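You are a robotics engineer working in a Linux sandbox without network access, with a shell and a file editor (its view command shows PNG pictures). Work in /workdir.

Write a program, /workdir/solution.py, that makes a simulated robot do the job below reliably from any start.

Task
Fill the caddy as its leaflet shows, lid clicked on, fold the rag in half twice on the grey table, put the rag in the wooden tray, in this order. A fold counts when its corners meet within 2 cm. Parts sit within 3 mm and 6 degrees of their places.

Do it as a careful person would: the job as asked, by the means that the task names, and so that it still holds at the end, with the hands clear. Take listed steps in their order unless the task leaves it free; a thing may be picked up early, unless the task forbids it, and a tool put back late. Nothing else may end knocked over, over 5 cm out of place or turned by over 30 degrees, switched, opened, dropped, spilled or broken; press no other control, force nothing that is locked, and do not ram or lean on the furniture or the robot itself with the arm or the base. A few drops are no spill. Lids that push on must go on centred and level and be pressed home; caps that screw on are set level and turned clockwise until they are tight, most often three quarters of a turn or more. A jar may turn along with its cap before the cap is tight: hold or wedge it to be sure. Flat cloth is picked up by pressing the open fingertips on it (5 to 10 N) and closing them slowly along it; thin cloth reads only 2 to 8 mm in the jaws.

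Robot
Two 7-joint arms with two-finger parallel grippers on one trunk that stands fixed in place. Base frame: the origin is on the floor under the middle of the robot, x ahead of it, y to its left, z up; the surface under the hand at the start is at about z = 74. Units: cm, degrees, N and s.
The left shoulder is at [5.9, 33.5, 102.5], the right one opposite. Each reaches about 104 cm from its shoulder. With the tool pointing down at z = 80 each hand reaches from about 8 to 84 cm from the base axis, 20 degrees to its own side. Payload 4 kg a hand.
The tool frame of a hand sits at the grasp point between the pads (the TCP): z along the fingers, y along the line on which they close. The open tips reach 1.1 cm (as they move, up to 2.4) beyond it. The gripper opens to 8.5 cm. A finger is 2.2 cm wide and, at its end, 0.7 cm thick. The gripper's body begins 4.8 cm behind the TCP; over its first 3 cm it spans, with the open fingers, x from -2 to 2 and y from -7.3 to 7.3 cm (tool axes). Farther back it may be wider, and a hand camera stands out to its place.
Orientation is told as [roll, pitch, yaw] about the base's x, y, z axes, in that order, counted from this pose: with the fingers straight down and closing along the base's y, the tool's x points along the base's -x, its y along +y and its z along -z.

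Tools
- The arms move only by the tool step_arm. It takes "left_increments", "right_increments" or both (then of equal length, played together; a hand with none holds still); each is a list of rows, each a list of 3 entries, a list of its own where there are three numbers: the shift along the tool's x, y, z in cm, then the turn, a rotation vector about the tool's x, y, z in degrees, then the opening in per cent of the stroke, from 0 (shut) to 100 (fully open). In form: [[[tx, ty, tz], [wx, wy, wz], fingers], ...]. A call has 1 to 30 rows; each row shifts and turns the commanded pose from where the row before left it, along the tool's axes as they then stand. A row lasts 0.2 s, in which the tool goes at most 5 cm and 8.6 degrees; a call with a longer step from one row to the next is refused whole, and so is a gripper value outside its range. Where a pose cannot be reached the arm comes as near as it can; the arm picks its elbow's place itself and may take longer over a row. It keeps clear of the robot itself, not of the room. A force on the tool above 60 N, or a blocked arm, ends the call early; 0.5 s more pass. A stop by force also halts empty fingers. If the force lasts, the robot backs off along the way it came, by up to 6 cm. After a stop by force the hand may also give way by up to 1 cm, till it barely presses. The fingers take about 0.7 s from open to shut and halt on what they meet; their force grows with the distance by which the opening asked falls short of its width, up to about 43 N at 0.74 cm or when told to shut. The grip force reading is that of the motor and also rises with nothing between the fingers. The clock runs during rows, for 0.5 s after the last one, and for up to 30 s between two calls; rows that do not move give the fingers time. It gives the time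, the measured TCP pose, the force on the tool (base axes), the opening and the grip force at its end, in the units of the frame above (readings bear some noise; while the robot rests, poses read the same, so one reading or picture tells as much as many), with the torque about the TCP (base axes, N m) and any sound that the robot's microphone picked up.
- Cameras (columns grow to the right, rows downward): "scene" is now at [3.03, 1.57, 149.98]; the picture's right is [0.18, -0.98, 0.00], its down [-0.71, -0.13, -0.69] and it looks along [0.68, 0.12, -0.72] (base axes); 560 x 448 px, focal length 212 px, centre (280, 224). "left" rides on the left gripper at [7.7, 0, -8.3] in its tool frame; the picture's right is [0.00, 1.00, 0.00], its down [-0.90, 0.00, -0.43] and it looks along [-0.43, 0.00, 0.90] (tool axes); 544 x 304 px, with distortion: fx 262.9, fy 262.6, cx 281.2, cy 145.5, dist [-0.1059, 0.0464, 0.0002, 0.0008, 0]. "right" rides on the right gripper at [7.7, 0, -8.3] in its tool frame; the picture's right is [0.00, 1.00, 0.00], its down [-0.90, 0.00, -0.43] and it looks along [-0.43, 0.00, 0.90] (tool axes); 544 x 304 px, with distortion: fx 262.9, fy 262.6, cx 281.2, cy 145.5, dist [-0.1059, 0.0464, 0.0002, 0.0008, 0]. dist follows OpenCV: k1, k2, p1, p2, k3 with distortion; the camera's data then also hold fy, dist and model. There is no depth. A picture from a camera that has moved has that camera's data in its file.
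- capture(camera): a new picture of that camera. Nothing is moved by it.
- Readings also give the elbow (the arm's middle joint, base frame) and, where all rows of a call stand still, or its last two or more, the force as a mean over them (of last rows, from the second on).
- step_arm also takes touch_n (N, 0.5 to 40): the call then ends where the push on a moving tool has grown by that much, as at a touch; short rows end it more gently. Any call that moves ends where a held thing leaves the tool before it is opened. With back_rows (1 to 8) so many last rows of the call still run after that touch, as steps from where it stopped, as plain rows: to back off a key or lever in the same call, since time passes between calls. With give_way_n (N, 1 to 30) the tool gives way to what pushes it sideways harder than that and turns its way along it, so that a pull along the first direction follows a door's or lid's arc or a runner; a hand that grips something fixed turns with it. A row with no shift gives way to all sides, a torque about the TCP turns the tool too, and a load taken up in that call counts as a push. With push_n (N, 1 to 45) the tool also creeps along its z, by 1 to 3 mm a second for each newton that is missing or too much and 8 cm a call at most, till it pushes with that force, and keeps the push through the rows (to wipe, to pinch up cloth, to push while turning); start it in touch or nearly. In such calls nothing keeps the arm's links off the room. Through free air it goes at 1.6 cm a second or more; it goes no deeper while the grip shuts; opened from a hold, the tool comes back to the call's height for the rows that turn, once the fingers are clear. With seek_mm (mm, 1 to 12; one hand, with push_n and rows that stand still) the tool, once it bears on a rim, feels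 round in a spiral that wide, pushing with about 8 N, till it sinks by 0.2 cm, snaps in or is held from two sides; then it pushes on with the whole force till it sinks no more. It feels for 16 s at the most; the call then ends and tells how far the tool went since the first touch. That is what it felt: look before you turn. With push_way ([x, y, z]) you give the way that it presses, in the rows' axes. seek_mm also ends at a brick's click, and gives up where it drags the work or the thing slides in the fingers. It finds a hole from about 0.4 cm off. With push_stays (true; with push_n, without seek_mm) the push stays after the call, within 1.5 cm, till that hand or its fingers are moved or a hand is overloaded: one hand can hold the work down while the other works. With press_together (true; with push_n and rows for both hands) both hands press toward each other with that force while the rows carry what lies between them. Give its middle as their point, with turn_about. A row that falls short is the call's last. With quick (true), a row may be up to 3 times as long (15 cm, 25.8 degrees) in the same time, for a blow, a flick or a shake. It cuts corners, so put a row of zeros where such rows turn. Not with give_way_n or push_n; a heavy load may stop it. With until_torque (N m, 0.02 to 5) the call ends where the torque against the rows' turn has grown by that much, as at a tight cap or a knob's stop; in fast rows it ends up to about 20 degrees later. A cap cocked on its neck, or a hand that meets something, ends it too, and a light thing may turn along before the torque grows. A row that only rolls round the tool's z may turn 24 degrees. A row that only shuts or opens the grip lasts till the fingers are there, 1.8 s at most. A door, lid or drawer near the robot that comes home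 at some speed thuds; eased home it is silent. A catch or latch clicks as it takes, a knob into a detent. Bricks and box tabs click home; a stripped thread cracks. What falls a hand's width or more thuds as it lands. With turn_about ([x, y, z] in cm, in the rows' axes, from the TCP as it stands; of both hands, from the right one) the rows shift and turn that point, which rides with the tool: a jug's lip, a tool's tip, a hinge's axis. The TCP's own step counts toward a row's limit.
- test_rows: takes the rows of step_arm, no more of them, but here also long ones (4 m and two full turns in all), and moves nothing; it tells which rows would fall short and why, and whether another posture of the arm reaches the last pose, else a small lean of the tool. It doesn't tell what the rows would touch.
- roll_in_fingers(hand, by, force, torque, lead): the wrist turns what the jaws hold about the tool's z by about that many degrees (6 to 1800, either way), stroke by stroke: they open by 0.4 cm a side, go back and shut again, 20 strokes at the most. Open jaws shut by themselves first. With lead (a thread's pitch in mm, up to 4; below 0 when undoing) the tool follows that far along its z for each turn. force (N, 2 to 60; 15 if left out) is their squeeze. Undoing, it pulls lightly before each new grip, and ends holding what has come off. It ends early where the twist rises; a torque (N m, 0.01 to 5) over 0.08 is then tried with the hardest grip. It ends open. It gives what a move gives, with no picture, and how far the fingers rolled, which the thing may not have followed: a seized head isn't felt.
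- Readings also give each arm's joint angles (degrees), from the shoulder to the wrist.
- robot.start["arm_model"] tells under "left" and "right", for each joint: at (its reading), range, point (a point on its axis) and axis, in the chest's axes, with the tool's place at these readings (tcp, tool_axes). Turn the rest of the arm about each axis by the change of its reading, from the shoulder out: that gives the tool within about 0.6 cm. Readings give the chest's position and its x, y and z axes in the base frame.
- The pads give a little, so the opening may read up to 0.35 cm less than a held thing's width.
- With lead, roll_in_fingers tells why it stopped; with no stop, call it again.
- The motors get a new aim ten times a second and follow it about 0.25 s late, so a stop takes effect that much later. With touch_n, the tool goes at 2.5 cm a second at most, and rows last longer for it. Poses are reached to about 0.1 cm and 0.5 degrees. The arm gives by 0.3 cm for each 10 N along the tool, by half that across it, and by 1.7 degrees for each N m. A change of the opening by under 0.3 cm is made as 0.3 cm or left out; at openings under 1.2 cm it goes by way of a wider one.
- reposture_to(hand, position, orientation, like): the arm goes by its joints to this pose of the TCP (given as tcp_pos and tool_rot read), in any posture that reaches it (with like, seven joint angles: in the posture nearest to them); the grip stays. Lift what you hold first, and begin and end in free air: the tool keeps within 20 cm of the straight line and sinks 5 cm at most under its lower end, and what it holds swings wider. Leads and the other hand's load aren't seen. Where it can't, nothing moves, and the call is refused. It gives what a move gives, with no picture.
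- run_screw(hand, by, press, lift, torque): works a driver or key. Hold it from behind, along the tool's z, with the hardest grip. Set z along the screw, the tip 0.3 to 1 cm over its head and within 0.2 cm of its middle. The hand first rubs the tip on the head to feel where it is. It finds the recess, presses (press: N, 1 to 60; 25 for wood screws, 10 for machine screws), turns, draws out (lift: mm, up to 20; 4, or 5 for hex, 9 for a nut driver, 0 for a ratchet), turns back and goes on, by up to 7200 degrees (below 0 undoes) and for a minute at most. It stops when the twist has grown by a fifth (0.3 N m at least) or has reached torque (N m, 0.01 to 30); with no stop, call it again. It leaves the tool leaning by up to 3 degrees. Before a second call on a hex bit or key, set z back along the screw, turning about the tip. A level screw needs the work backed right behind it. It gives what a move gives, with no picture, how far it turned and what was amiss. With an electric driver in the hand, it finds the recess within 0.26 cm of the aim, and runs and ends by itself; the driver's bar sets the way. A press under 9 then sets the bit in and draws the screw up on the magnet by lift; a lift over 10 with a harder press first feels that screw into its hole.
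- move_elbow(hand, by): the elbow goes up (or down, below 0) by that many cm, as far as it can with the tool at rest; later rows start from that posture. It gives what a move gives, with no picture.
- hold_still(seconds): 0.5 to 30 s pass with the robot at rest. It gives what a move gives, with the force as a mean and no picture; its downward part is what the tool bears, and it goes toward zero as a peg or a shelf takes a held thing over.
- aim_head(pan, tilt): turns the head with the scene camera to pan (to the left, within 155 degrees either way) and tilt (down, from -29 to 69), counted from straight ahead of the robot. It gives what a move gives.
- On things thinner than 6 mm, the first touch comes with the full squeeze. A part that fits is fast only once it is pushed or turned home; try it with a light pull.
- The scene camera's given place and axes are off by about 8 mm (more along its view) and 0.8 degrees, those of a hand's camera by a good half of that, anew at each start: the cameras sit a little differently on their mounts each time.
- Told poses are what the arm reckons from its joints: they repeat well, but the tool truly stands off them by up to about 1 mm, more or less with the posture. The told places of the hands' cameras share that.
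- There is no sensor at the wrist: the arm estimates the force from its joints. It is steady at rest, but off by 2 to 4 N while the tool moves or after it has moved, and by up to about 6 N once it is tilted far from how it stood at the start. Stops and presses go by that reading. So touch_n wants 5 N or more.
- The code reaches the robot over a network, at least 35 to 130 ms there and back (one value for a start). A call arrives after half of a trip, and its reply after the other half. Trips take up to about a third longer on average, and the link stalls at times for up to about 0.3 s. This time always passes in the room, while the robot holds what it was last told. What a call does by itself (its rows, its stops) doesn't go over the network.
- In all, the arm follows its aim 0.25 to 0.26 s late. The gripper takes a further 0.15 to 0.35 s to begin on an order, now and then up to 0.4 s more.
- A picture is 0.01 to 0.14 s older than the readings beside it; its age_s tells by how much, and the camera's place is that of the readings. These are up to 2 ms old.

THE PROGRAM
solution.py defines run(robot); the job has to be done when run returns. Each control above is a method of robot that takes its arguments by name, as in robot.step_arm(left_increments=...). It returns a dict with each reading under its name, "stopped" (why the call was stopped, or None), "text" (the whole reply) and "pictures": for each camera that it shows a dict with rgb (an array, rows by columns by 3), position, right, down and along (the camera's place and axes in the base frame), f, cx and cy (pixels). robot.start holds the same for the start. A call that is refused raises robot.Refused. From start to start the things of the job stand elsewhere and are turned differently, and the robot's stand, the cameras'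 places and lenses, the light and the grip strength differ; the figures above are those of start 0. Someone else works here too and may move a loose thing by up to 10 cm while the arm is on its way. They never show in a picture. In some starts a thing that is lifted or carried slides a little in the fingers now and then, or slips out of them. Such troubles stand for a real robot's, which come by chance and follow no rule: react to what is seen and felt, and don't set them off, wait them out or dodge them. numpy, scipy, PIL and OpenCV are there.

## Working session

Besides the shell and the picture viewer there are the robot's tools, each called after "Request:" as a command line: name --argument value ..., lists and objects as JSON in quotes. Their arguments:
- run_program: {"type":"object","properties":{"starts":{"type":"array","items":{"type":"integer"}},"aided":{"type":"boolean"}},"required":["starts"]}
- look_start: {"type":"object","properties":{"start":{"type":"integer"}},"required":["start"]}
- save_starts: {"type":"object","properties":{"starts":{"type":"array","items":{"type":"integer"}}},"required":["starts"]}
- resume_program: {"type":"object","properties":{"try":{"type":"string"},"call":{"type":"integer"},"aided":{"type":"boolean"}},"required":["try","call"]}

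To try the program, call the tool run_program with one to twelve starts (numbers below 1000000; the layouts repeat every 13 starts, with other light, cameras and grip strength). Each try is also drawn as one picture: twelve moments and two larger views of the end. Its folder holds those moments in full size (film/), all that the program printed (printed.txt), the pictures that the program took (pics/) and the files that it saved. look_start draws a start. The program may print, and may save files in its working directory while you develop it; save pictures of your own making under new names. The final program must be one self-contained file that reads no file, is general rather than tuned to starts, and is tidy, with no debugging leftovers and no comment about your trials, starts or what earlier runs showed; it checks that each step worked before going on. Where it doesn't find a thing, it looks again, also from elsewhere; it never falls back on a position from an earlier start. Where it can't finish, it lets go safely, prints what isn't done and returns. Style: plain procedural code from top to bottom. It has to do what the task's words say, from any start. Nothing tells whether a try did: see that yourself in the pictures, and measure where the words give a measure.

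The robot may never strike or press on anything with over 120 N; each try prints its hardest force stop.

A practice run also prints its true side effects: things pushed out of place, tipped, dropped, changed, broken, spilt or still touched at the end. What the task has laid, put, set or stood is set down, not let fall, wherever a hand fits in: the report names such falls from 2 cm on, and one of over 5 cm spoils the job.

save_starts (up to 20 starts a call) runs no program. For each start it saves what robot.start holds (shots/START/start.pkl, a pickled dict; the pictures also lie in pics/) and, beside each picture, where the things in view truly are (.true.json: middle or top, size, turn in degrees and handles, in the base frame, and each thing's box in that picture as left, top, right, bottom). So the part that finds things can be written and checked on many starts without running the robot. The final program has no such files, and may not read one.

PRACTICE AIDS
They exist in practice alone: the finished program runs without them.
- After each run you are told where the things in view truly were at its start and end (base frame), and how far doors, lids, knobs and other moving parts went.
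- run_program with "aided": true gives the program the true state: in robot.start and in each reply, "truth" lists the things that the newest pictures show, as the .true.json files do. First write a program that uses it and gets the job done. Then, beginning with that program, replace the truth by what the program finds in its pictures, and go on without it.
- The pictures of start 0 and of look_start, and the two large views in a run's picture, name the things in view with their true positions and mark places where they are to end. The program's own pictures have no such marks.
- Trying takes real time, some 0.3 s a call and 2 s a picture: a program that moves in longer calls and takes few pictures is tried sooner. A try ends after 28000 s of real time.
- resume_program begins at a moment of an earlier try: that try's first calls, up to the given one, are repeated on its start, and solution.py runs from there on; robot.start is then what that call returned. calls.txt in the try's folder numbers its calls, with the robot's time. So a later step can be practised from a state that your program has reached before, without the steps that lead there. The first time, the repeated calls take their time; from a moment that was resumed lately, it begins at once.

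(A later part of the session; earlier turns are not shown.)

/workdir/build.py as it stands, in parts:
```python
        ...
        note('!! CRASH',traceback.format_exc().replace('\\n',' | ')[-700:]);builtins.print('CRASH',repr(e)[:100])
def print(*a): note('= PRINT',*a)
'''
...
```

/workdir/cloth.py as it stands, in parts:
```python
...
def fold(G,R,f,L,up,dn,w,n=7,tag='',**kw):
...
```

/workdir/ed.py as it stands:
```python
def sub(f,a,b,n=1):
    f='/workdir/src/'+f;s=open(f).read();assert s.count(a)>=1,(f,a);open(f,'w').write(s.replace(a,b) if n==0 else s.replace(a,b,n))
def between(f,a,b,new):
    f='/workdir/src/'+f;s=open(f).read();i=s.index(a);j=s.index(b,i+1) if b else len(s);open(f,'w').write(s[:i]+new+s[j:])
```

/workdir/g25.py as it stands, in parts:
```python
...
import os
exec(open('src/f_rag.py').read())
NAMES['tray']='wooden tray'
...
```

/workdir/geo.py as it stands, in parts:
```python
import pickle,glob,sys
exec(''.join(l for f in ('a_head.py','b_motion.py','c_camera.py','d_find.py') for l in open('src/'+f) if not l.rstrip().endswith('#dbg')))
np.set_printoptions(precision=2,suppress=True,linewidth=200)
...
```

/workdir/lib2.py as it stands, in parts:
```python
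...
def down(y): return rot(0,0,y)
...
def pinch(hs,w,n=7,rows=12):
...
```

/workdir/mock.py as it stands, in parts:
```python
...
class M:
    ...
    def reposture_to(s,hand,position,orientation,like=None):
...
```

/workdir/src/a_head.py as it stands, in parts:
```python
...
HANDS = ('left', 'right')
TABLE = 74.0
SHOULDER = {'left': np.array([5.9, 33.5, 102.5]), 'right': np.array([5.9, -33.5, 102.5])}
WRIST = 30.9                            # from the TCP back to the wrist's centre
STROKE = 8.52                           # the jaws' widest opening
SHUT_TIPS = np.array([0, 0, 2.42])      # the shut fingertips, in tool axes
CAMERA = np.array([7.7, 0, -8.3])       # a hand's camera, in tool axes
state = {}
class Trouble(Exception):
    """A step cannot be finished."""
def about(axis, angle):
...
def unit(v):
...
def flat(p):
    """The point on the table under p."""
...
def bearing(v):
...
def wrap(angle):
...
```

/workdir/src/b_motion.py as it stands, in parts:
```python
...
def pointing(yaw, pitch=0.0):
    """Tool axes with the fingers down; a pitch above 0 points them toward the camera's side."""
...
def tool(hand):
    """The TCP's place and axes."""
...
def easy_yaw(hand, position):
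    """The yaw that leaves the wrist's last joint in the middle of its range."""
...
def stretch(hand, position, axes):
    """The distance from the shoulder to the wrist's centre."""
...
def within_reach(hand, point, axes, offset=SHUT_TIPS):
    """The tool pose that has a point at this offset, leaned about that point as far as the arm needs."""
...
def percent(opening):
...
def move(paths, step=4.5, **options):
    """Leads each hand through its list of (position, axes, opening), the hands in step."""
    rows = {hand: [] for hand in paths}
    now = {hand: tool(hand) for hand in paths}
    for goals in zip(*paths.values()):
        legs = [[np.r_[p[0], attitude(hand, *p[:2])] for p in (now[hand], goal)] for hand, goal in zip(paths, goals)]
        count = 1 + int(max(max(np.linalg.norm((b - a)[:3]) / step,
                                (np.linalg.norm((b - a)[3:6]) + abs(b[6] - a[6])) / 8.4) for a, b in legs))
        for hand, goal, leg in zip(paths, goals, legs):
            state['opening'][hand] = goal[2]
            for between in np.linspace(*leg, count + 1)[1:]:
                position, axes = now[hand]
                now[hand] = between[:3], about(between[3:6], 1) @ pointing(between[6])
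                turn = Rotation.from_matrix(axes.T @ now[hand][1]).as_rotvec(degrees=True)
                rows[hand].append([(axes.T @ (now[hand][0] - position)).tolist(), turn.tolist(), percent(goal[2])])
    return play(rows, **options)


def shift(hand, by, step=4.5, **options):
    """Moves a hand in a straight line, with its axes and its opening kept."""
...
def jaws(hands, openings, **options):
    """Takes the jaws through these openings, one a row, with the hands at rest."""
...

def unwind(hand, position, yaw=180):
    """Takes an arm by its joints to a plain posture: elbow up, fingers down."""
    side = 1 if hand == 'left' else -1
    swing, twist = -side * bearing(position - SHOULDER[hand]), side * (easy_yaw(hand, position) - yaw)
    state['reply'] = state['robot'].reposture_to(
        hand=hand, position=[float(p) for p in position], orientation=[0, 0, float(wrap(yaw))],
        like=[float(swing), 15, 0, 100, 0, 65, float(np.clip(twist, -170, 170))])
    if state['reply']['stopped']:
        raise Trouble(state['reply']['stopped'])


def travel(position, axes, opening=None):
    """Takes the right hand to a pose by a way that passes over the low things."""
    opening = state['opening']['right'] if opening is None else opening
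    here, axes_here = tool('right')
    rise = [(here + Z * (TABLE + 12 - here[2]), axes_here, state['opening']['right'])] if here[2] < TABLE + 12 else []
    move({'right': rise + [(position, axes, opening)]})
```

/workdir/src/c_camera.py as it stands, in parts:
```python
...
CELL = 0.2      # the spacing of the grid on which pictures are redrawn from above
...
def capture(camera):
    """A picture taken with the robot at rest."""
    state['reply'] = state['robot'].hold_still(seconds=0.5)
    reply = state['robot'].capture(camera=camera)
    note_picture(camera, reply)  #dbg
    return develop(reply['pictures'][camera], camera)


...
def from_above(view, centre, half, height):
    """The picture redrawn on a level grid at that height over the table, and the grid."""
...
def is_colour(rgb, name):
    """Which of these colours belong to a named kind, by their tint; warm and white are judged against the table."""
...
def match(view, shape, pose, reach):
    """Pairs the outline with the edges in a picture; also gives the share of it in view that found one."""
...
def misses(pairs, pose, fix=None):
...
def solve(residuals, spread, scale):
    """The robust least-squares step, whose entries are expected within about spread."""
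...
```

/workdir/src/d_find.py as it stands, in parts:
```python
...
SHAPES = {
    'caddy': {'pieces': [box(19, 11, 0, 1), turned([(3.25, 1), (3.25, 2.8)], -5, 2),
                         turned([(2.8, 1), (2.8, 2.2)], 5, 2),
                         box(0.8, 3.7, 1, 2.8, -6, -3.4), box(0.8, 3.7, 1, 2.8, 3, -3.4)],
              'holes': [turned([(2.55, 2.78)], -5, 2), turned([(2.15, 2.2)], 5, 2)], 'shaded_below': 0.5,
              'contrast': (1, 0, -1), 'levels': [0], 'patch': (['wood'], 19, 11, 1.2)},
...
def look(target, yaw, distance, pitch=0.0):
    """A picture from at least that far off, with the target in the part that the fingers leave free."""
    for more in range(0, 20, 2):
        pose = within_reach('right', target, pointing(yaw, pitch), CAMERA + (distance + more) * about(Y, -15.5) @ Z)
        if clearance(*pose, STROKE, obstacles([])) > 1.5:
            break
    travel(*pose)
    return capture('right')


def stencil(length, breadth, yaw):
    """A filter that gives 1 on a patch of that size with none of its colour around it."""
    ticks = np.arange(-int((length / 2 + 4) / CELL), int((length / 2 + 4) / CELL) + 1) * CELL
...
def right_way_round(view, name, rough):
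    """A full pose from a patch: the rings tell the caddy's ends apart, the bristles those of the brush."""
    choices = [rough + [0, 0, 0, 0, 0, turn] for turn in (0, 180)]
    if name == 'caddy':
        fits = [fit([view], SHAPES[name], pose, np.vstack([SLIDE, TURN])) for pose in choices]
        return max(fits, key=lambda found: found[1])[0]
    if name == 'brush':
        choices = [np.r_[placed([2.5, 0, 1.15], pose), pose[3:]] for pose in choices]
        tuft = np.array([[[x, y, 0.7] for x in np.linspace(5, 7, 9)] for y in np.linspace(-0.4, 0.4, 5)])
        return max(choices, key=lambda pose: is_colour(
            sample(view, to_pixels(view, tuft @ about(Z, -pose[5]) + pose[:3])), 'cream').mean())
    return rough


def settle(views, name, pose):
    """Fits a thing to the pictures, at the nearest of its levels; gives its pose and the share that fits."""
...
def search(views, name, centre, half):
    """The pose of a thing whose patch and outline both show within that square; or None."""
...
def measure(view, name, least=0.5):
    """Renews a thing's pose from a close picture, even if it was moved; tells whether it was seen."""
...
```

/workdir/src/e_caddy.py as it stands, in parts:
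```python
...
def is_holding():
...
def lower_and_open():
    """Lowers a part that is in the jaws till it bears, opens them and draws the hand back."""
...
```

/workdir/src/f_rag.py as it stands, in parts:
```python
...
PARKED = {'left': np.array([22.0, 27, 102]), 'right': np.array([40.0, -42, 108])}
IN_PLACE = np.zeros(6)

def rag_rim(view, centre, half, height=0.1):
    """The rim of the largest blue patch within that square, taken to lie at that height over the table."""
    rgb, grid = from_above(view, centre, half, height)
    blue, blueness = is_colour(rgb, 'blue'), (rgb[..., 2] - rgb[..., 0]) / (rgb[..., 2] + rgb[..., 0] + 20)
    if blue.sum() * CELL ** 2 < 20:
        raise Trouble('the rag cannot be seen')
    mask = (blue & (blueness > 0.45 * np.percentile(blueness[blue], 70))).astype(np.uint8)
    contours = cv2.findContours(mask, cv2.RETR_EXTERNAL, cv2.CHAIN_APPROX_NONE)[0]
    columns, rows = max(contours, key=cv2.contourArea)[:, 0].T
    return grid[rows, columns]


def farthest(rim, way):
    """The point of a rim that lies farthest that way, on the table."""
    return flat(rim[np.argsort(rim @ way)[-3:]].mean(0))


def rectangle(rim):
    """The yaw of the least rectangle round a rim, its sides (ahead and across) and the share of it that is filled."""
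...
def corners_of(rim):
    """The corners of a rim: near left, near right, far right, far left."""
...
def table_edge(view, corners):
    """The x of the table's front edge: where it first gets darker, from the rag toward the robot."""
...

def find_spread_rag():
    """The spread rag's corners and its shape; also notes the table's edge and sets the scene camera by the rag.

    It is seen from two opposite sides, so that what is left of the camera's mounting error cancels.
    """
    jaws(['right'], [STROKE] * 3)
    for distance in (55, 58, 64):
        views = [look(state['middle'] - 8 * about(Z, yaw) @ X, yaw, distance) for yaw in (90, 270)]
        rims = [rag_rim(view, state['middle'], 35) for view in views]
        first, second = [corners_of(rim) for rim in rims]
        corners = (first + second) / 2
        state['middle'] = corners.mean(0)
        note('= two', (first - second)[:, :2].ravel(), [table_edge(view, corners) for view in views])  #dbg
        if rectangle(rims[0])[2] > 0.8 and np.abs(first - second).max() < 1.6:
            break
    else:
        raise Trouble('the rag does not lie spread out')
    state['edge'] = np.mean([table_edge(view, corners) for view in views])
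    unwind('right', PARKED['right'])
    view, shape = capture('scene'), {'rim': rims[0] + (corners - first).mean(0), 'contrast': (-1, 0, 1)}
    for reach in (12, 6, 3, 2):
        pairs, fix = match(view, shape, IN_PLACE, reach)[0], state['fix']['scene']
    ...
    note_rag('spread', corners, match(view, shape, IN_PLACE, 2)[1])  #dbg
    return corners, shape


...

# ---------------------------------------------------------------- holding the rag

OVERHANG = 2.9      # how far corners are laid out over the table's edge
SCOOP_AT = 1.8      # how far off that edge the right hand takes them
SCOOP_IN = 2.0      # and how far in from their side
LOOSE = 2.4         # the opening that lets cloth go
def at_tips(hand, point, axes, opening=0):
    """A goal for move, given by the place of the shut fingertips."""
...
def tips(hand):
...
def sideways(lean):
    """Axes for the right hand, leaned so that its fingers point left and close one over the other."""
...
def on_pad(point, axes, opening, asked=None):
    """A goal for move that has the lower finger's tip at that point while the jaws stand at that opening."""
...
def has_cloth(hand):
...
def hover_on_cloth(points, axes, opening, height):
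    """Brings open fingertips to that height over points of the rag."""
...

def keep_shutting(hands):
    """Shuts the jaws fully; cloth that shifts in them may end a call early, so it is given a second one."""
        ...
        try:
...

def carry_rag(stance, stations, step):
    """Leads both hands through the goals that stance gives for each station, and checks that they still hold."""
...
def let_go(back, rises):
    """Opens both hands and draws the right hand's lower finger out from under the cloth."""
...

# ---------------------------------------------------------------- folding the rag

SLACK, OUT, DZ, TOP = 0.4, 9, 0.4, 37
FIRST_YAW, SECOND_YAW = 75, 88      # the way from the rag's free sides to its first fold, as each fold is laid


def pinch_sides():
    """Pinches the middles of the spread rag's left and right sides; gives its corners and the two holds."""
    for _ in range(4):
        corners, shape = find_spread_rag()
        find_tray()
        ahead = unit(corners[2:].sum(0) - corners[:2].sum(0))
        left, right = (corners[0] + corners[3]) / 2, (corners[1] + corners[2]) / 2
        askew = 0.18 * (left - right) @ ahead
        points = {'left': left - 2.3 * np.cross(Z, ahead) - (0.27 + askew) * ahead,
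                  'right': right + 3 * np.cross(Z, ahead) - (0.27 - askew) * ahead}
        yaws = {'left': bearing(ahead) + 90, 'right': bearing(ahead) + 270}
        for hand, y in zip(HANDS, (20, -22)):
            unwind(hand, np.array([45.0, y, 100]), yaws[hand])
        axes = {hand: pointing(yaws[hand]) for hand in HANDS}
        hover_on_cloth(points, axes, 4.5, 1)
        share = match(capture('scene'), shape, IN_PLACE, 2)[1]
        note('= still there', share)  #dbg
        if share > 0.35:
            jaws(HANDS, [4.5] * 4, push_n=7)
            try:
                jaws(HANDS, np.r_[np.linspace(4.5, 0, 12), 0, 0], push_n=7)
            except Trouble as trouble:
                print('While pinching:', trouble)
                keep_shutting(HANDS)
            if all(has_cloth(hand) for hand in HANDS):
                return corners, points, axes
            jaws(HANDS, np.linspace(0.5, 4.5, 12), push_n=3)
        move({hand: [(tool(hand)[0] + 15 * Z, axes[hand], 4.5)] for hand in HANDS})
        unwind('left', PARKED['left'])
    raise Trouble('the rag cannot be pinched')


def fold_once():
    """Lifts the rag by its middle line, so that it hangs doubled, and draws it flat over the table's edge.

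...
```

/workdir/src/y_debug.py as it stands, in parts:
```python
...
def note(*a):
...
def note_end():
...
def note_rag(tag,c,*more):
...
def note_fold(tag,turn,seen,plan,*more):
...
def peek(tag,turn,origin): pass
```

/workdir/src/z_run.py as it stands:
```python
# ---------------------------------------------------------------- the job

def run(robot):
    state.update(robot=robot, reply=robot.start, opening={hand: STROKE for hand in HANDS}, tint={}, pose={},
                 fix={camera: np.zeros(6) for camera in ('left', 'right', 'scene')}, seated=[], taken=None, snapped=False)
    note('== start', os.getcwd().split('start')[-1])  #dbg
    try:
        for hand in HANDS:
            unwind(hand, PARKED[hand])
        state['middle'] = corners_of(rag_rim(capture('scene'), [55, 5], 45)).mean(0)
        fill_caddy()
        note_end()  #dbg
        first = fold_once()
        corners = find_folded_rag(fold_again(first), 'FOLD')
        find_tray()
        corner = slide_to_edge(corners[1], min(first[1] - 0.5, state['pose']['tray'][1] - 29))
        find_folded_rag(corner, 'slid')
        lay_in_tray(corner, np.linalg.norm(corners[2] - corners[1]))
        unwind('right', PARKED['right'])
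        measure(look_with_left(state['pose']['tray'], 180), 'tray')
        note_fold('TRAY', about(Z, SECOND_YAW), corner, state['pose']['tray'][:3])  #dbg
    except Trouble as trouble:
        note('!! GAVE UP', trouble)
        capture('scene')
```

View /workdir/v/a.png

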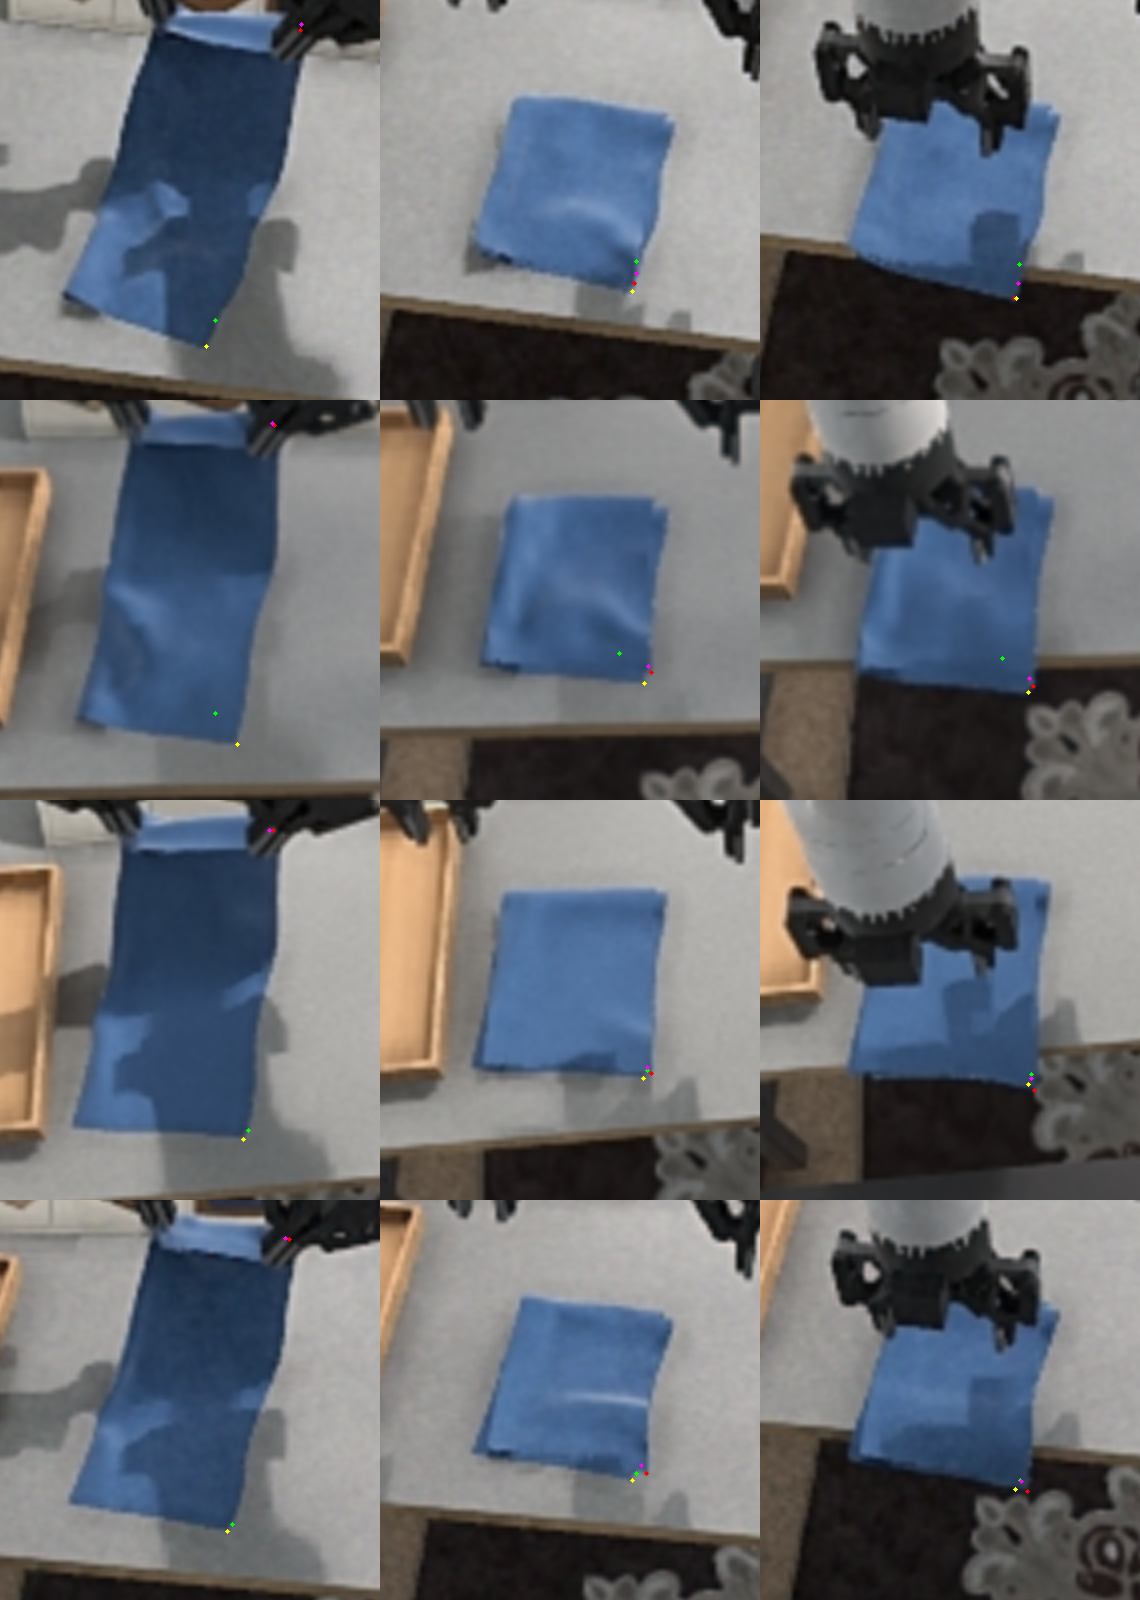

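```bash
cd /workdir && python3 - <<'E'
from ed import *
# motion: refusals become troubles
between('b_motion.py','def unwind(','def travel(','''def unwind(hand, position, yaw=180):
    """Takes an arm by its joints to a plain posture: elbow up, fingers down."""
    side = 1 if hand == 'left' else -1
    swing, twist = -side * bearing(position - SHOULDER[hand]), side * (easy_yaw(hand, position) - yaw)
    try:
        state['reply'] = state['robot'].reposture_to(
            hand=hand, position=[float(p) for p in position], orientation=[0, 0, float(wrap(yaw))],
            like=[float(swing), 15, 0, 100, 0, 65, float(np.clip(twist, -170, 170))])
    except state['robot'].Refused:
        note('!! refused', hand, position)  #dbg
        move({hand: [(position, pointing(yaw), state['opening'][hand])]})
    if state['reply']['stopped']:
        raise Trouble(state['reply']['stopped'])


def wait(seconds):
    state['reply'] = state['robot'].hold_still(seconds=seconds)


''')
sub('c_camera.py',"    state['reply'] = state['robot'].hold_still(seconds=0.5)\n","    wait(0.5)\n")
sub('d_find.py',"""    travel(*pose)
    return capture('right')
""","""    try:
        travel(*pose)
    except Trouble as trouble:
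        print('Looking from as near as the arm came:', trouble)
    return capture('right')
""")
sub('d_find.py','''    """A full pose from a patch: the rings tell the caddy's ends apart, the bristles those of the brush."""
    choices = [rough + [0, 0, 0, 0, 0, turn] for turn in (0, 180)]
    if name == 'caddy':
''','''    """A full pose from a patch: the outline tells how caddy and tray are turned, the bristles how the brush is."""
    choices = [rough + [0, 0, 0, 0, 0, turn] for turn in (0, 90 if name == 'tray' else 180)]
    if name in ('caddy', 'tray'):
''')
f='f_rag.py'
between(f,'def rag_rim(','def farthest(','''def rag_rim(view, centre, half, height=0.1):
    """The rim of the largest broad, blue patch within that square, taken to lie at that height over the table."""
    rgb, grid = from_above(view, centre, half, height)
    blue, blueness = is_colour(rgb, 'blue'), (rgb[..., 2] - rgb[..., 0]) / (rgb[..., 2] + rgb[..., 0] + 20)
    mask = (blue & (blueness > 0.45 * np.percentile(np.r_[blueness[blue], 0], 70))).astype(np.uint8)
    mask &= cv2.dilate(cv2.erode(mask, np.ones((11, 11))), np.ones((21, 21)))
    if mask.sum() * CELL ** 2 < 20:
        raise Trouble('the rag cannot be seen')
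    contours = cv2.findContours(mask, cv2.RETR_EXTERNAL, cv2.CHAIN_APPROX_NONE)[0]
    columns, rows = max(contours, key=cv2.contourArea)[:, 0].T
    return grid[rows, columns]


''')
between(f,'def find_spread_rag(','# ---------------------------------------------------------------- holding','''def find_rag_roughly():
    """Notes the middle of the spread rag, turning the head till it shows whole."""
    for pan, tilt in ((0, 50), (25, 50), (-25, 50), (0, 35), (0, 65)):
        try:
            rim = rag_rim(capture('scene'), [55, 5], 45)
            if rectangle(rim)[2] > 0.7 and rectangle(rim)[1].min() > 22:
                state['middle'] = corners_of(rim).mean(0)
                return
        except Trouble as trouble:
            print('Looking again:', trouble)
        state['reply'] = state['robot'].aim_head(pan=pan, tilt=tilt)
    raise Trouble('the rag cannot be found')


def look_with_left(target, yaw):
    position, axes = within_reach('left', flat(target), pointing(yaw, 10), CAMERA + 48 * about(Y, -15.5) @ Z)
    move({'left': [(position, axes, STROKE)]})
    return capture('left')


def find_tray(view):
    """Looks for the tray on the left of the rag: in that picture, then with the left hand from several sides."""
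    centre = state['middle'] + 35 * Y
    for yaw in (None, 180, 140, 220):
        views = [view if yaw is None else look_with_left(centre, yaw)]
        pose = search(views, 'tray', centre, 18)
        if pose is not None and settle(views, 'tray', pose)[1] > 0.7:
            state['pose']['tray'] = pose
            return
    raise Trouble('the tray cannot be found')


def find_spread_rag():
    """The spread rag's corners and its shape; also notes the table's edge and the tray.

    It is seen from two opposite sides, so that what is left of the right camera's mounting error cancels.
    Its rim then gives the scene camera's mounting error.
    """
    jaws(['right'], [STROKE] * 3)
    for off_centre in (8, 6, 10):
        views = [look(state['middle'] - off_centre * about(Z, yaw) @ X, yaw, 55) for yaw in (90, 270)]
        rims = [rag_rim(view, state['middle'], 35) for view in views]
        first, second = [corners_of(rim) for rim in rims]
        corners = (first + second) / 2
        state['middle'] = corners.mean(0)
        note('= two', (first - second)[:, :2].ravel(), [table_edge(view, corners) for view in views])  #dbg
        if rectangle(rims[0])[2] > 0.8 and np.abs(first - second).max() < 1.6:
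            break
    else:
        raise Trouble('the rag does not lie spread out')
    state['edge'] = np.mean([table_edge(view, corners) for view in views])
    unwind('right', PARKED['right'])
    view, shape = capture('scene'), {'rim': rims[0] + (corners - first).mean(0), 'contrast': (-1, 0, 1)}
    for reach in (12, 6, 3, 2):
        pairs, fix = match(view, shape, IN_PLACE, reach)[0], state['fix']['scene']
        state['fix']['scene'] = fix + solve(lambda s: misses(pairs, IN_PLACE, fix + s), np.full(6, 0.8), reach / 2)
    note_rag('spread', corners, match(view, shape, IN_PLACE, 2)[1])  #dbg
    find_tray(views[0])
    return corners, shape


def find_corner(near, turn, height):
    """The near right corner of the rag, which lies about there with its first fold that way round."""
    return farthest(rag_rim(capture('scene'), near, 8, height), turn @ [-1, 1, 0])


''')
between(f,'def keep_shutting(','def carry_rag(','''def pinch(paths, **options):
    """Plays paths that shut the jaws on cloth, then shuts them fully, as cloth that shifts may end a call early."""
    for _ in range(4):
        try:
            move(paths, **options)
            break
        except Trouble as trouble:
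            print('While pinching:', trouble)
            paths, options = {hand: [(*tool(hand), 0)] * 3 for hand in paths}, {}
    return all(has_cloth(hand) for hand in paths)


def scoop(corner, turn):
    """Takes corners that hang over the table's edge, with one finger under them; gives the hand's lean."""
    for _ in range(3):
        point, lean = np.array([state['edge'] - SCOOP_AT, corner[1] + SCOOP_IN, TABLE]), 45
        while stretch('right', point - 0.5 * Y - sideways(lean) @ SHUT_TIPS, sideways(lean)) < 24.6 and lean > 30:
            lean -= 1
        way_in = [((-0.5, -5, 12), 20), ((-0.5, -4.5, 5), 28), ((-0.3, -4.5, 2), lean - 13), ((-0.2, -4, -3), lean - 9),
                  ((0, -0.5, -3), lean), ((0, -0.5, -1), lean), ((0, 0, 0), lean)]
        openings = [8, 7, 6, 5, 4, 3, 2.3, 1.6, 1, 0.5, 0, 0, 0, 0]
        goals = [(point + [10, -10, 22], pointing(180), openings[0])]
        goals += [on_pad(point + offset, sideways(angle), openings[0]) for offset, angle in way_in]
        move({'right': goals[:3]})
        move({'right': goals[3:5]}, step=1.5)
        move({'right': goals[5:]}, step=1)
        if pinch({'right': [on_pad(point, sideways(lean), *pair) for pair in zip(openings, openings[1:])]}):
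            return lean
        move({'right': [on_pad(point, sideways(lean), *pair) for pair in zip(openings[:0:-1], openings[-2::-1])]})
        move({'right': goals[::-1]}, step=1.5)
        corner = find_corner(corner, turn, -0.6)
        note('= SEEK scoop again', corner)  #dbg
    raise Trouble('the jaws miss the corners of the rag')


''')
between(f,'# ---------------------------------------------------------------- folding the rag',None,'''# ---------------------------------------------------------------- folding the rag

FIRST_YAW, SECOND_YAW = 75, 88      # the way from the rag's free sides to its first fold, as each fold is laid
FIRST_TURN, SECOND_TURN = about(Z, FIRST_YAW), about(Z, SECOND_YAW)
ACROSS, AHEAD = SECOND_TURN @ X, SECOND_TURN @ -Y
NEARER = 0.42                       # how much nearer than its middle the rag is pinched, for its halves to hang even


def pinch_sides():
    """Pinches the middles of the spread rag's left and right sides; gives its corners and the two holds."""
    for _ in range(4):
        corners, shape = find_spread_rag()
        ahead = unit(corners[2:].sum(0) - corners[:2].sum(0))
        left, right = (corners[0] + corners[3]) / 2, (corners[1] + corners[2]) / 2
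        askew = 0.18 * (left - right) @ ahead
        points = {'left': left - 2.3 * np.cross(Z, ahead) - (NEARER + askew) * ahead,
                  'right': right + 3 * np.cross(Z, ahead) - (NEARER - askew) * ahead}
        yaws = {'left': bearing(ahead) + 90, 'right': bearing(ahead) + 270}
        for hand, y in zip(HANDS, (20, -22)):
            unwind(hand, np.array([45.0, y, 100]), yaws[hand])
        axes = {hand: pointing(yaws[hand]) for hand in HANDS}
        hover_on_cloth(points, axes, 4.5, 1)
        note('= still there', match(capture('scene'), shape, IN_PLACE, 2)[1])  #dbg
        if match(capture('scene'), shape, IN_PLACE, 2)[1] > 0.35:
            jaws(HANDS, [4.5] * 4, push_n=7)
            openings = np.r_[np.linspace(4.5, 0, 12), 0, 0]
            if pinch({hand: [(*tool(hand), opening) for opening in openings] for hand in HANDS}, push_n=7):
                return corners, points, axes
            jaws(HANDS, np.linspace(0.5, 4.5, 12), push_n=3)
        move({hand: [(tool(hand)[0] + 15 * Z, axes[hand], 4.5)] for hand in HANDS})
        unwind('left', PARKED['left'])
    raise Trouble('the rag cannot be pinched')


def fold_once():
    """Lifts the rag by its middle line, so that it hangs doubled, and draws it flat over the table's edge.

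    It ends pointing away from the robot, with its left corners over the edge and the left hand still on the fold.
    """
    corners, points, axes = pinch_sides()
    ahead = unit(corners[2:].sum(0) - corners[:2].sum(0))
    depth, breadth = np.linalg.norm(corners[3] - corners[0]), np.linalg.norm(corners[1] - corners[0])
    middle, yaw, edge = corners.mean(0) - NEARER * ahead, bearing(ahead), state['edge']
    corner = np.array([edge - OVERHANG, min(5, middle[1] + 8), TABLE])
    x, y, _ = end = corner + FIRST_TURN @ [depth / 2 - 1.5, -breadth / 2, 0]

    def stance(x, y, height, heading, lean):
        swing = about(Z, heading - yaw)
        leans = {'left': about(np.cross(Z, ahead), lean), 'right': np.eye(3)}
        return {hand: at_tips(hand, [x, y, TABLE + height] + swing @ (points[hand] - middle),
                              swing @ leans[hand] @ axes[hand]) for hand in HANDS}

    carry_rag(stance, [(middle[0] - 4, middle[1], 9, yaw, 0), (edge - 1, y - 9, depth / 2 + 1, 0, 0)], 3)
    carry_rag(stance, [(edge - 1, y - 9, 11, 0, 0), (edge + 7, y - 9, 9, 0.3 * FIRST_YAW, 0),
                       (edge + 13, y - 7.5, 7.5, 0.7 * FIRST_YAW, 4.5),
                       (*(end - 4 * FIRST_TURN @ X)[:2], 4.5, FIRST_YAW, 10.5), (x, y, 1.2, FIRST_YAW, 15)], 2)
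    jaws(['right'], [LOOSE] * 3)
    shift('right', 3 * Z, step=1)
    shift('right', np.array([-6, -8, 12]))
    seen = find_corner(corner, FIRST_TURN, -0.6)
    note_fold('once', FIRST_TURN, seen, corner)  #dbg
    if np.linalg.norm(seen - corner) > 3:
        raise Trouble('the first fold has come out askew')
    state['corner'], state['quarter'] = (corner + seen) / 2 + 0.2 * Y, np.array([breadth, depth]) / 2


def check_folded(near, height):
    """Checks that the rag about there is a quarter of its size; gives its rim."""
    for camera in ('scene', 'left'):
        rim = rag_rim(capture(camera) if camera == 'scene' else look_with_left(near, 180), near, 18, height)
        _, sides, filled = rectangle(rim)
        note_fold('FOLD', SECOND_TURN, corners_of(rim)[1], near - [9, 7.5, 0], rectangle(rim))  #dbg
        if np.abs(sides - state['quarter'] - 0.3).max() < 2.5 and filled > 0.8:
            return rim
    raise Trouble('the folds have come out uneven')


def fold_again():
    """Lifts the doubled rag by its near end, draws its tail onto the table and lays the held end on the tail's end."""
    lean = scoop(state['corner'], FIRST_TURN)
    origin = np.array([state['edge'], min(state['corner'][1] - 1, state['pose']['tray'][1] - 32), TABLE])
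    apart = about(Z, SECOND_YAW - FIRST_YAW) @ (flat(tips('left')) - flat(tips('right'))) - 0.4 * ACROSS
    out = max(-9, BENCH + 2.5 - state['edge'])

    def stance(forward, aside, height, lean, left_lean, left_rise, yaw=SECOND_YAW):
        point = origin + forward * AHEAD + aside * ACROSS + height * Z
        left_axes = about(Z, yaw) @ about(X, -left_lean) @ about(Y, 12) @ pointing(90)
        return {'right': at_tips('right', point, sideways(lean)),
                'left': at_tips('left', point + about(Z, yaw - SECOND_YAW) @ apart + left_rise * Z, left_axes)}

    forward, aside = (tips('right') - origin) @ AHEAD, (tips('right') - origin) @ ACROSS
    carry_rag(stance, [(forward, aside, 3, lean, 0, 0, FIRST_YAW), (forward + 1, aside, 14, 40, 5, 0.4, FIRST_YAW),
                       (-2, 0, 30, 30, 10, 0.4), (out, 0, 37, 30, 10, 0.4)], 3)
    wait(1)
    peek('top', SECOND_TURN, origin)  #dbg
    carry_rag(stance, [(out, 0, 22, 30, 10, 0.4)], 2.5)
    peek('low', SECOND_TURN, origin)  #dbg
    carry_rag(stance, [(1, 0, 18, 30, 5, 0.4), (11, 0, 15, 30, 0, 0.4), (23.5, 0, 15, 30, 0, 0.4)], 2.5)
    tail = find_corner(origin + 5 * AHEAD, SECOND_TURN, 0.2)
    note_fold('tail', SECOND_TURN, tail, origin)  #dbg
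    forward, aside = (tail - origin) @ AHEAD - 0.1, (tail - origin) @ ACROSS - 0.25
    aside += SCOOP_IN + 0.4 - 0.15 * aside
    carry_rag(stance, [(forward + 14.5, 0.2 * aside, 14.2, 33, 0, 0), (forward + 10, 0.5 * aside, 11.8, 37, 2, 0),
                       (forward + 6, 0.8 * aside, 7.8, 40, 4, 0.3), (forward + 3.2, aside, 3.5, lean, 5, 0.8)], 1.5)
    carry_rag(stance, [(forward + 1.7, aside, 1.9, lean, 5, 1.2), (forward + 0.8, aside, 1.6, lean, 5, 1.2),
                       (forward + 0.8, aside, 1.2, lean, 5, 0.8)], 0.7)
    let_go(-Y, (0.3, 3))
    move({'right': [at_tips('right', tips('right') + [8, -8, 14], pointing(180), LOOSE)],
          'left': [(tool('left')[0] + [8, 0, 14], pointing(90 + SECOND_YAW), LOOSE)]})
    state['folded'] = corners_of(check_folded(tail + np.r_[state['quarter'] / 2, 0], 0.6))


# ---------------------------------------------------------------- putting the rag in the tray

def slide_to_edge():
    """Presses on the folded rag and slides it till its corners hang over the table's edge; gives their place."""
    corner, axes = state['folded'][1], pointing(90 + SECOND_YAW)
    y = min(state['corner'][1] - 0.5, state['pose']['tray'][1] - 29)
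    goal = np.array([state['edge'] - OVERHANG - 0.2, y, TABLE])
    for _ in range(3):
        point = np.r_[max(corner[0] + 5, state['edge'] + 2.5), corner[1] + 6.5, TABLE]
        move({'left': [(point + height * Z, axes, 7.7) for height in (10, 2.8)]})
        jaws(['left'], [7.7] * 8, push_n=5)
        shift('left', goal - corner, step=0.6, push_n=5)
        shift('left', 14 * Z)
        corner = find_corner(goal, SECOND_TURN, 0.4)
        note_fold('slid', SECOND_TURN, corner, goal)  #dbg
        if np.linalg.norm(corner - goal) < 1.7:
            return goal
    raise Trouble("the rag does not slide to the table's edge")


def pinch_fold(point, axes):
    """Gathers the folded rag's far fold into the left jaws, against a finger that stays where it is."""
    for _ in range(3):
        hover_on_cloth({'left': point}, {'left': axes}, 5, 1.5)
        jaws(['left'], [5] * 8, push_n=6)
        path = [(tool('left')[0] - AHEAD * (5 - opening) / 2, axes, opening - 0.4)
                for opening in np.r_[np.linspace(5, 0.6, 12), 0.6, 0.6]]
        pinch({'left': path}, push_n=6)
        if pinch({'left': [(*tool('left'), 0)] * 3}):
            return
        point = point - AHEAD
    raise Trouble('the jaws miss the fold of the rag')


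def check_in_tray():
    for yaw in (180, 150, 210):
        view = look_with_left(state['pose']['tray'], yaw)
        measure(view, 'tray')
        tray = state['pose']['tray']
        rim = (rag_rim(view, tray, 22, 1.2) - tray[:3]) @ about(Z, tray[5])
        note_fold('TRAY', SECOND_TURN, tray[:3], tray[:3], rectangle(rim), rim.min(0)[:2], rim.max(0)[:2])  #dbg
        inside = np.all(np.abs(rim[:, :2]) < SHAPES['tray']['pieces'][0].max(0)[:2])
        if inside and np.abs(np.sort(rectangle(rim)[1]) - np.sort(state['quarter'])).max() < 3.5:
            return
    raise Trouble('the rag does not lie folded in the tray')


def put_in_tray():
    """Carries the folded rag by its corners and by its far fold, and draws it down into the tray."""
    corner, length = slide_to_edge(), np.linalg.norm(state['folded'][2] - state['folded'][1])
    point, axes = corner + (length - 1) * AHEAD + 2.6 * ACROSS, about(AHEAD, -8) @ pointing(180 + SECOND_YAW)
    move({'left': [(point + 10 * ACROSS + 20 * Z, pointing(180 + SECOND_YAW), 5)]})
    lean = scoop(corner, SECOND_TURN)
    pinch_fold(point, axes)
    start = flat(tips('right'))
    apart = flat(tips('left')) - start - 0.8 * AHEAD

    def stance(point, height, lean, left_lean):
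        return {'right': at_tips('right', point + height * Z, sideways(lean)),
                'left': at_tips('left', point + height * Z + apart, about(X, left_lean) @ axes)}

    carry_rag(stance, [(start, 3, lean, 0), (start + [2, 5, 0], 10, 45, 5), (start + [6, 9, 0], 19, 40, 10)], 2.5)
    measure(capture('scene'), 'tray', 0.3)
    note_fold('lifted', SECOND_TURN, corner, corner)  #dbg
    goal = flat(state['pose']['tray']) - 7.4 * AHEAD - 3.9 * ACROSS
    carry_rag(stance, [(goal + 13.4 * ACROSS, 19, 55, 20), (goal + 13.4 * ACROSS, 14, 60, 20),
                       (goal + 10 * ACROSS, 10, 55, 20), (goal + 4 * ACROSS, 5, 45, 15), (goal, 1.7, 35, 10)], 2)
    let_go(-0.7 * unit(tool('right')[1][:, 2] * [1, 1, 0]), (1.5, 5))
    move({'right': [at_tips('right', tips('right') + [0, -17, 13], sideways(20), LOOSE)],
          'left': [(tool('left')[0] + 14 * Z, tool('left')[1], LOOSE)]})
    unwind('right', PARKED['right'])
    check_in_tray()


''')
sub('a_head.py',"TABLE = 74.0\n","TABLE = 74.0\nBENCH = 16.0                            # the x of the front of the robot's own stand\n")
open('src/z_run.py','w').write('''# ---------------------------------------------------------------- the job

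def park():
    for hand in HANDS:
        unwind(hand, PARKED[hand])


def begin():
    park()
    find_rag_roughly()


def let_go_safely():
    """Sets down on the table whatever the hands hold, and draws them clear."""
    holders = [hand for hand in HANDS if has_cloth(hand) and state['opening'][hand] == 0]
    if is_holding():
        lower_and_open()
    elif holders:
        by = state['middle'] - np.mean([flat(tips(hand)) for hand in holders], 0)
        others = {hand: [at_tips(hand, flat(tips(hand)) + 30 * Z, tool(hand)[1], LOOSE)] for hand in HANDS}
        move({**others, **{hand: [at_tips(hand, flat(tips(hand)) + 12 * Z, tool(hand)[1])] for hand in holders}}, step=2)
        for hand in set(HANDS) - set(holders):
            unwind(hand, PARKED[hand])
        move({hand: [at_tips(hand, flat(tips(hand)) + by + height * Z, tool(hand)[1]) for height in (12, 3)]
              for hand in holders}, step=2)
        jaws(holders, [LOOSE] * 4)
    move({hand: [at_tips(hand, tips(hand) + 12 * Z, tool(hand)[1], LOOSE)] for hand in HANDS}, step=2)
    park()


def run(robot):
    state.update(robot=robot, reply=robot.start, opening={hand: STROKE for hand in HANDS}, tint={}, pose={},
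                 fix={camera: np.zeros(6) for camera in HANDS + ('scene',)}, seated=[], taken=None, snapped=False)
    note('== start', os.getcwd().split('start')[-1])  #dbg
    steps = [(begin, 'finding the rag'), (fill_caddy, 'filling the caddy'), (fold_once, 'the first fold'),
             (fold_again, 'the second fold'), (put_in_tray, 'putting the rag in the tray'), (park, 'parking the hands')]
    try:
        while steps:
            steps[0][0]()
            if len(steps) == 5: note_end()  #dbg
            steps.pop(0)
        print('The caddy is filled, and the rag lies folded in the tray.')
    except (Trouble, robot.Refused) as trouble:
        note('!! GAVE UP', trouble)  #dbg
        capture('scene')  #dbg
        print(f'Stopped, as {trouble}. Not done:', ', '.join(words for _, words in steps))
        try:
            let_go_safely()
        except (Trouble, robot.Refused) as further:
            print('The hands could not be drawn clear:', further)
''')
E
cat mock.py; python3 build.py && python3 mock2.py 4 0 6
```

```text
import sys,os,pickle,json,runpy,copy,numpy as np
from scipy.spatial.transform import Rotation as Rot
R0=np.diag([-1.,1,-1])
class Refused(Exception): pass
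class M:
    Refused=Refused
    def __init__(s,k):
        s.start=pickle.load(open(f'/workdir/shots/{k%13}/start.pkl','rb'))
        s.truth=json.load(open(f'/workdir/shots/{k%13}/pics/000_scene.true.json'))['things'];s.start['truth']=s.truth
        s.r=copy.deepcopy(s.start);s.r['text']='';s.r['stopped']=None
    def step_arm(s,**kw):
        n=set()
        for h in ('left','right'):
            rows=kw.get(h+'_increments')
            if rows is None: continue
            json.dumps(rows);assert 1<=len(rows)<=30;n.add(len(rows))
            p=np.array(s.r[h+'_tcp_pos']);R=Rot.from_euler('xyz',s.r[h+'_tool_rot'],degrees=True).as_matrix()@R0
            for t,w,g in rows:
                q=3 if kw.get('quick') else 1
                assert np.linalg.norm(t)<=5*q and np.linalg.norm(w)<=8.6*q and 0<=g<=100,(t,w,g)
                p=p+R@t;R=R@Rot.from_rotvec(w,degrees=True).as_matrix()
            s.r[h+'_tcp_pos']=p.round(2).tolist();s.r[h+'_tool_rot']=Rot.from_matrix(R@R0).as_euler('xyz',degrees=True).round(1).tolist();s.r[h+'_width']=round(max(.4,g*.0852),2)
        assert len(n)==1
        s.r['clock']=round(s.r['clock']+.5+.2*n.pop(),1)
        return copy.copy(s.r)
    def reposture_to(s,hand,position,orientation,like=None):
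        json.dumps([position,orientation,like]);s.r[hand+'_tcp_pos']=position;s.r[hand+'_tool_rot']=orientation
        if like: s.r[hand+'_joint angles']=like
        return copy.copy(s.r)
    def capture(s,camera): return {'pictures':s.r['pictures'],'truth':s.truth}
    def __getattr__(s,n): return lambda **kw: copy.copy(s.r)
for k in sys.argv[1:]:
    d=f'/tmp/mock_start{k}';os.makedirs(d,exist_ok=True);os.chdir(d)
    if os.path.exists('log.txt'): os.remove('log.txt')
    m=M(int(k));runpy.run_path('/workdir/solution.py')['run'](m);print('mock ok',k,m.r['clock'])
1475 lines
= TRAY w 10.02 3.9 true [  2.7 -32.1] 03 [-30.   -1.9] 12 [-30.  -2.] top [-3.5 36. ] MAX 47.8 h 74.3 [ 1.61 33.85 37.15  0.9 ] [-10.1 -50.3] [ 24.1 -12.9]
= TRAY w 10.02 3.9 true [  2.7 -32.1] 03 [-30.   -1.9] 12 [-30.  -2.] top [-3.5 36. ] MAX 47.8 h 74.3 [ 1.61 33.85 37.15  0.9 ] [-10.1 -50.3] [ 24.1 -12.9]
= TRAY w 10.02 3.9 true [  2.7 -32.1] 03 [-30.   -1.9] 12 [-30.  -2.] top [-3.5 36. ] MAX 47.8 h 74.3 [ 1.61 33.85 37.15  0.9 ] [-10.1 -50.3] [ 24.1 -12.9]
!! GAVE UP the rag does not lie folded in the tray
= PRINT Stopped, as the rag does not lie folded in the tray. Not done: putting the rag in the tray, parking the hands
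= TRAY w 10.02 3.9 true [  1. -36.] 03 [-30.   -0.2] 12 [-30.   -0.2] top [-1.4 36.2] MAX 47.7 h 74.3 [-0.77 29.95 36.04  0.9 ] [-16.1 -54.3] [ 14.1 -18.1]
= TRAY w 10.02 3.9 true [  1. -36.] 03 [-30.   -0.2] 12 [-30.   -0.2] top [-1.4 36.2] MAX 47.7 h 74.3 [-0.77 29.95 36.04  0.9 ] [-16.1 -54.3] [ 14.1 -18.1]
= TRAY w 10.02 3.9 true [  1. -36.] 03 [-30.   -0.2] 12 [-30.   -0.2] top [-1.4 36.2] MAX 47.7 h 74.3 [-0.77 29.95 36.04  0.9 ] [-16.1 -54.3] [ 14.1 -18.1]
!! GAVE UP the rag does not lie folded in the tray
= PRINT Stopped, as the rag does not lie folded in the tray. Not done: putting the rag in the tray, parking the hands
= PRINT Trying again: the jaws missed the damper
= PRINT Trying again: the brush has slipped out
= TRAY w 10.02 3.9 true [  3.  -37.1] 03 [-30.   -1.2] 12 [-30.   -1.1] top [-2.5 36.2] MAX 47.7 h 74.7 [ 0.  31.4 36.6  0.9] [-14.3 -54.9] [ 17.1 -18.3]
= TRAY w 10.02 3.9 true [  3.  -37.1] 03 [-30.   -1.2] 12 [-30.   -1.1] top [-2.5 36.2] MAX 47.7 h 74.7 [ 0.  31.4 36.6  0.9] [-14.3 -54.9] [ 17.1 -18.3]
= TRAY w 10.02 3.9 true [  3.  -37.1] 03 [-30.   -1.2] 12 [-30.   -1.1] top [-2.5 36.2] MAX 47.7 h 74.7 [ 0.  31.4 36.6  0.9] [-14.3 -54.9] [ 17.1 -18.3]
!! GAVE UP the rag does not lie folded in the tray
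= PRINT Stopped, as the rag does not lie folded in the tray. Not done: putting the rag in the tray, parking the hands
mock ok 4 206.8 ['jar', 'lid', 'damper', 'brush']
mock ok 0 205.3 ['jar', 'lid', 'damper', 'brush']
mock ok 6 258.8 ['jar', 'lid', 'damper', 'brush']
```

```bash
cd /workdir && python3 - <<'E'
from ed import *
sub('b_motion.py',"""                turn = Rotation.from_matrix(axes.T @ now[hand][1]).as_rotvec(degrees=True)
                rows[hand].append([(axes.T @ (now[hand][0] - position)).tolist(), turn.tolist(), percent(goal[2])])
""","""                row = axes.T @ (now[hand][0] - position), Rotation.from_matrix(axes.T @ now[hand][1]).as_rotvec(degrees=True)
                rows[hand].append(np.round(row, 4).tolist() + [percent(goal[2])])
""")
open('src/z_run.py','w').write('''# ---------------------------------------------------------------- the job

def park():
    for hand in HANDS:
        unwind(hand, PARKED[hand])


def draw_clear(hands):
    """Lifts these hands off the table with their jaws open, and parks them."""
    for hand in hands:
        above = np.r_[tips(hand)[:2], max(tips(hand)[2], TABLE + 16)]
        move({hand: [at_tips(hand, above, tool(hand)[1], max(state['opening'][hand], LOOSE))]}, step=2)
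        unwind(hand, PARKED[hand])


def let_go_safely():
    """Sets down on the table whatever the hands hold, and draws them clear."""
    holders = [hand for hand in HANDS if has_cloth(hand) and state['opening'][hand] == 0]
    if is_holding():
        lower_and_open()
    elif holders:
        draw_clear(set(HANDS) - set(holders))
        by = state['middle'] - np.mean([flat(tips(hand)) for hand in holders], 0)
        way = [12 * Z, by + 12 * Z, by + 3 * Z]
        move({hand: [at_tips(hand, flat(tips(hand)) + offset, tool(hand)[1]) for offset in way] for hand in holders}, step=2)
        jaws(holders, [LOOSE] * 4)
    draw_clear(HANDS)


def run(robot):
    state.update(robot=robot, reply=robot.start, opening={hand: STROKE for hand in HANDS}, tint={}, pose={},
                 fix={camera: np.zeros(6) for camera in HANDS + ('scene',)}, seated=[], taken=None, snapped=False)
    note('== start', os.getcwd().split('start')[-1])  #dbg
    to_do = ['filling the caddy', 'the first fold', 'the second fold', 'putting the rag in the tray']
    try:
        park()
        find_rag_roughly()
        for step in (fill_caddy, fold_once, fold_again, put_in_tray):
            step()
            if len(to_do) == 4: note_end()  #dbg
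            print('Done:', to_do.pop(0))
        park()
    except (Trouble, robot.Refused) as trouble:
        note('!! GAVE UP', trouble)  #dbg
        capture('scene')  #dbg
        print(f'Stopped: {trouble}. Not done:', ', '.join(to_do or ['parking the hands']))
        try:
            let_go_safely()
        except (Trouble, robot.Refused) as further:
            print('The hands could not be drawn clear:', further)
''')
E
sed -i "s/def print(\*a): note('= PRINT',\*a)/def print(*a): a[0]=='Done:' or note('= PRINT',*a)/" build.py
cat > x4.py <<'E'
def peek(tag,turn,origin):
    r=state['robot'].capture(camera='right');t={t['name']:t for t in r.get('truth',[])}.get('rag')
    if t and tag=='low':
        B=np.array([turn@-Y,turn@X,Z]);c=(np.array(t['own_corners'])-origin)@B.T;note('= X',tag,c[1].round(1),c[2].round(1))
E
python3 build.py x4.py && python3 mock2.py 4 | tail -3
```

```text
1480 lines
!! GAVE UP the rag does not lie folded in the tray
= PRINT Stopped: the rag does not lie folded in the tray. Not done: putting the rag in the tray
mock ok 4 206.3 ['jar', 'lid', 'damper', 'brush']
```

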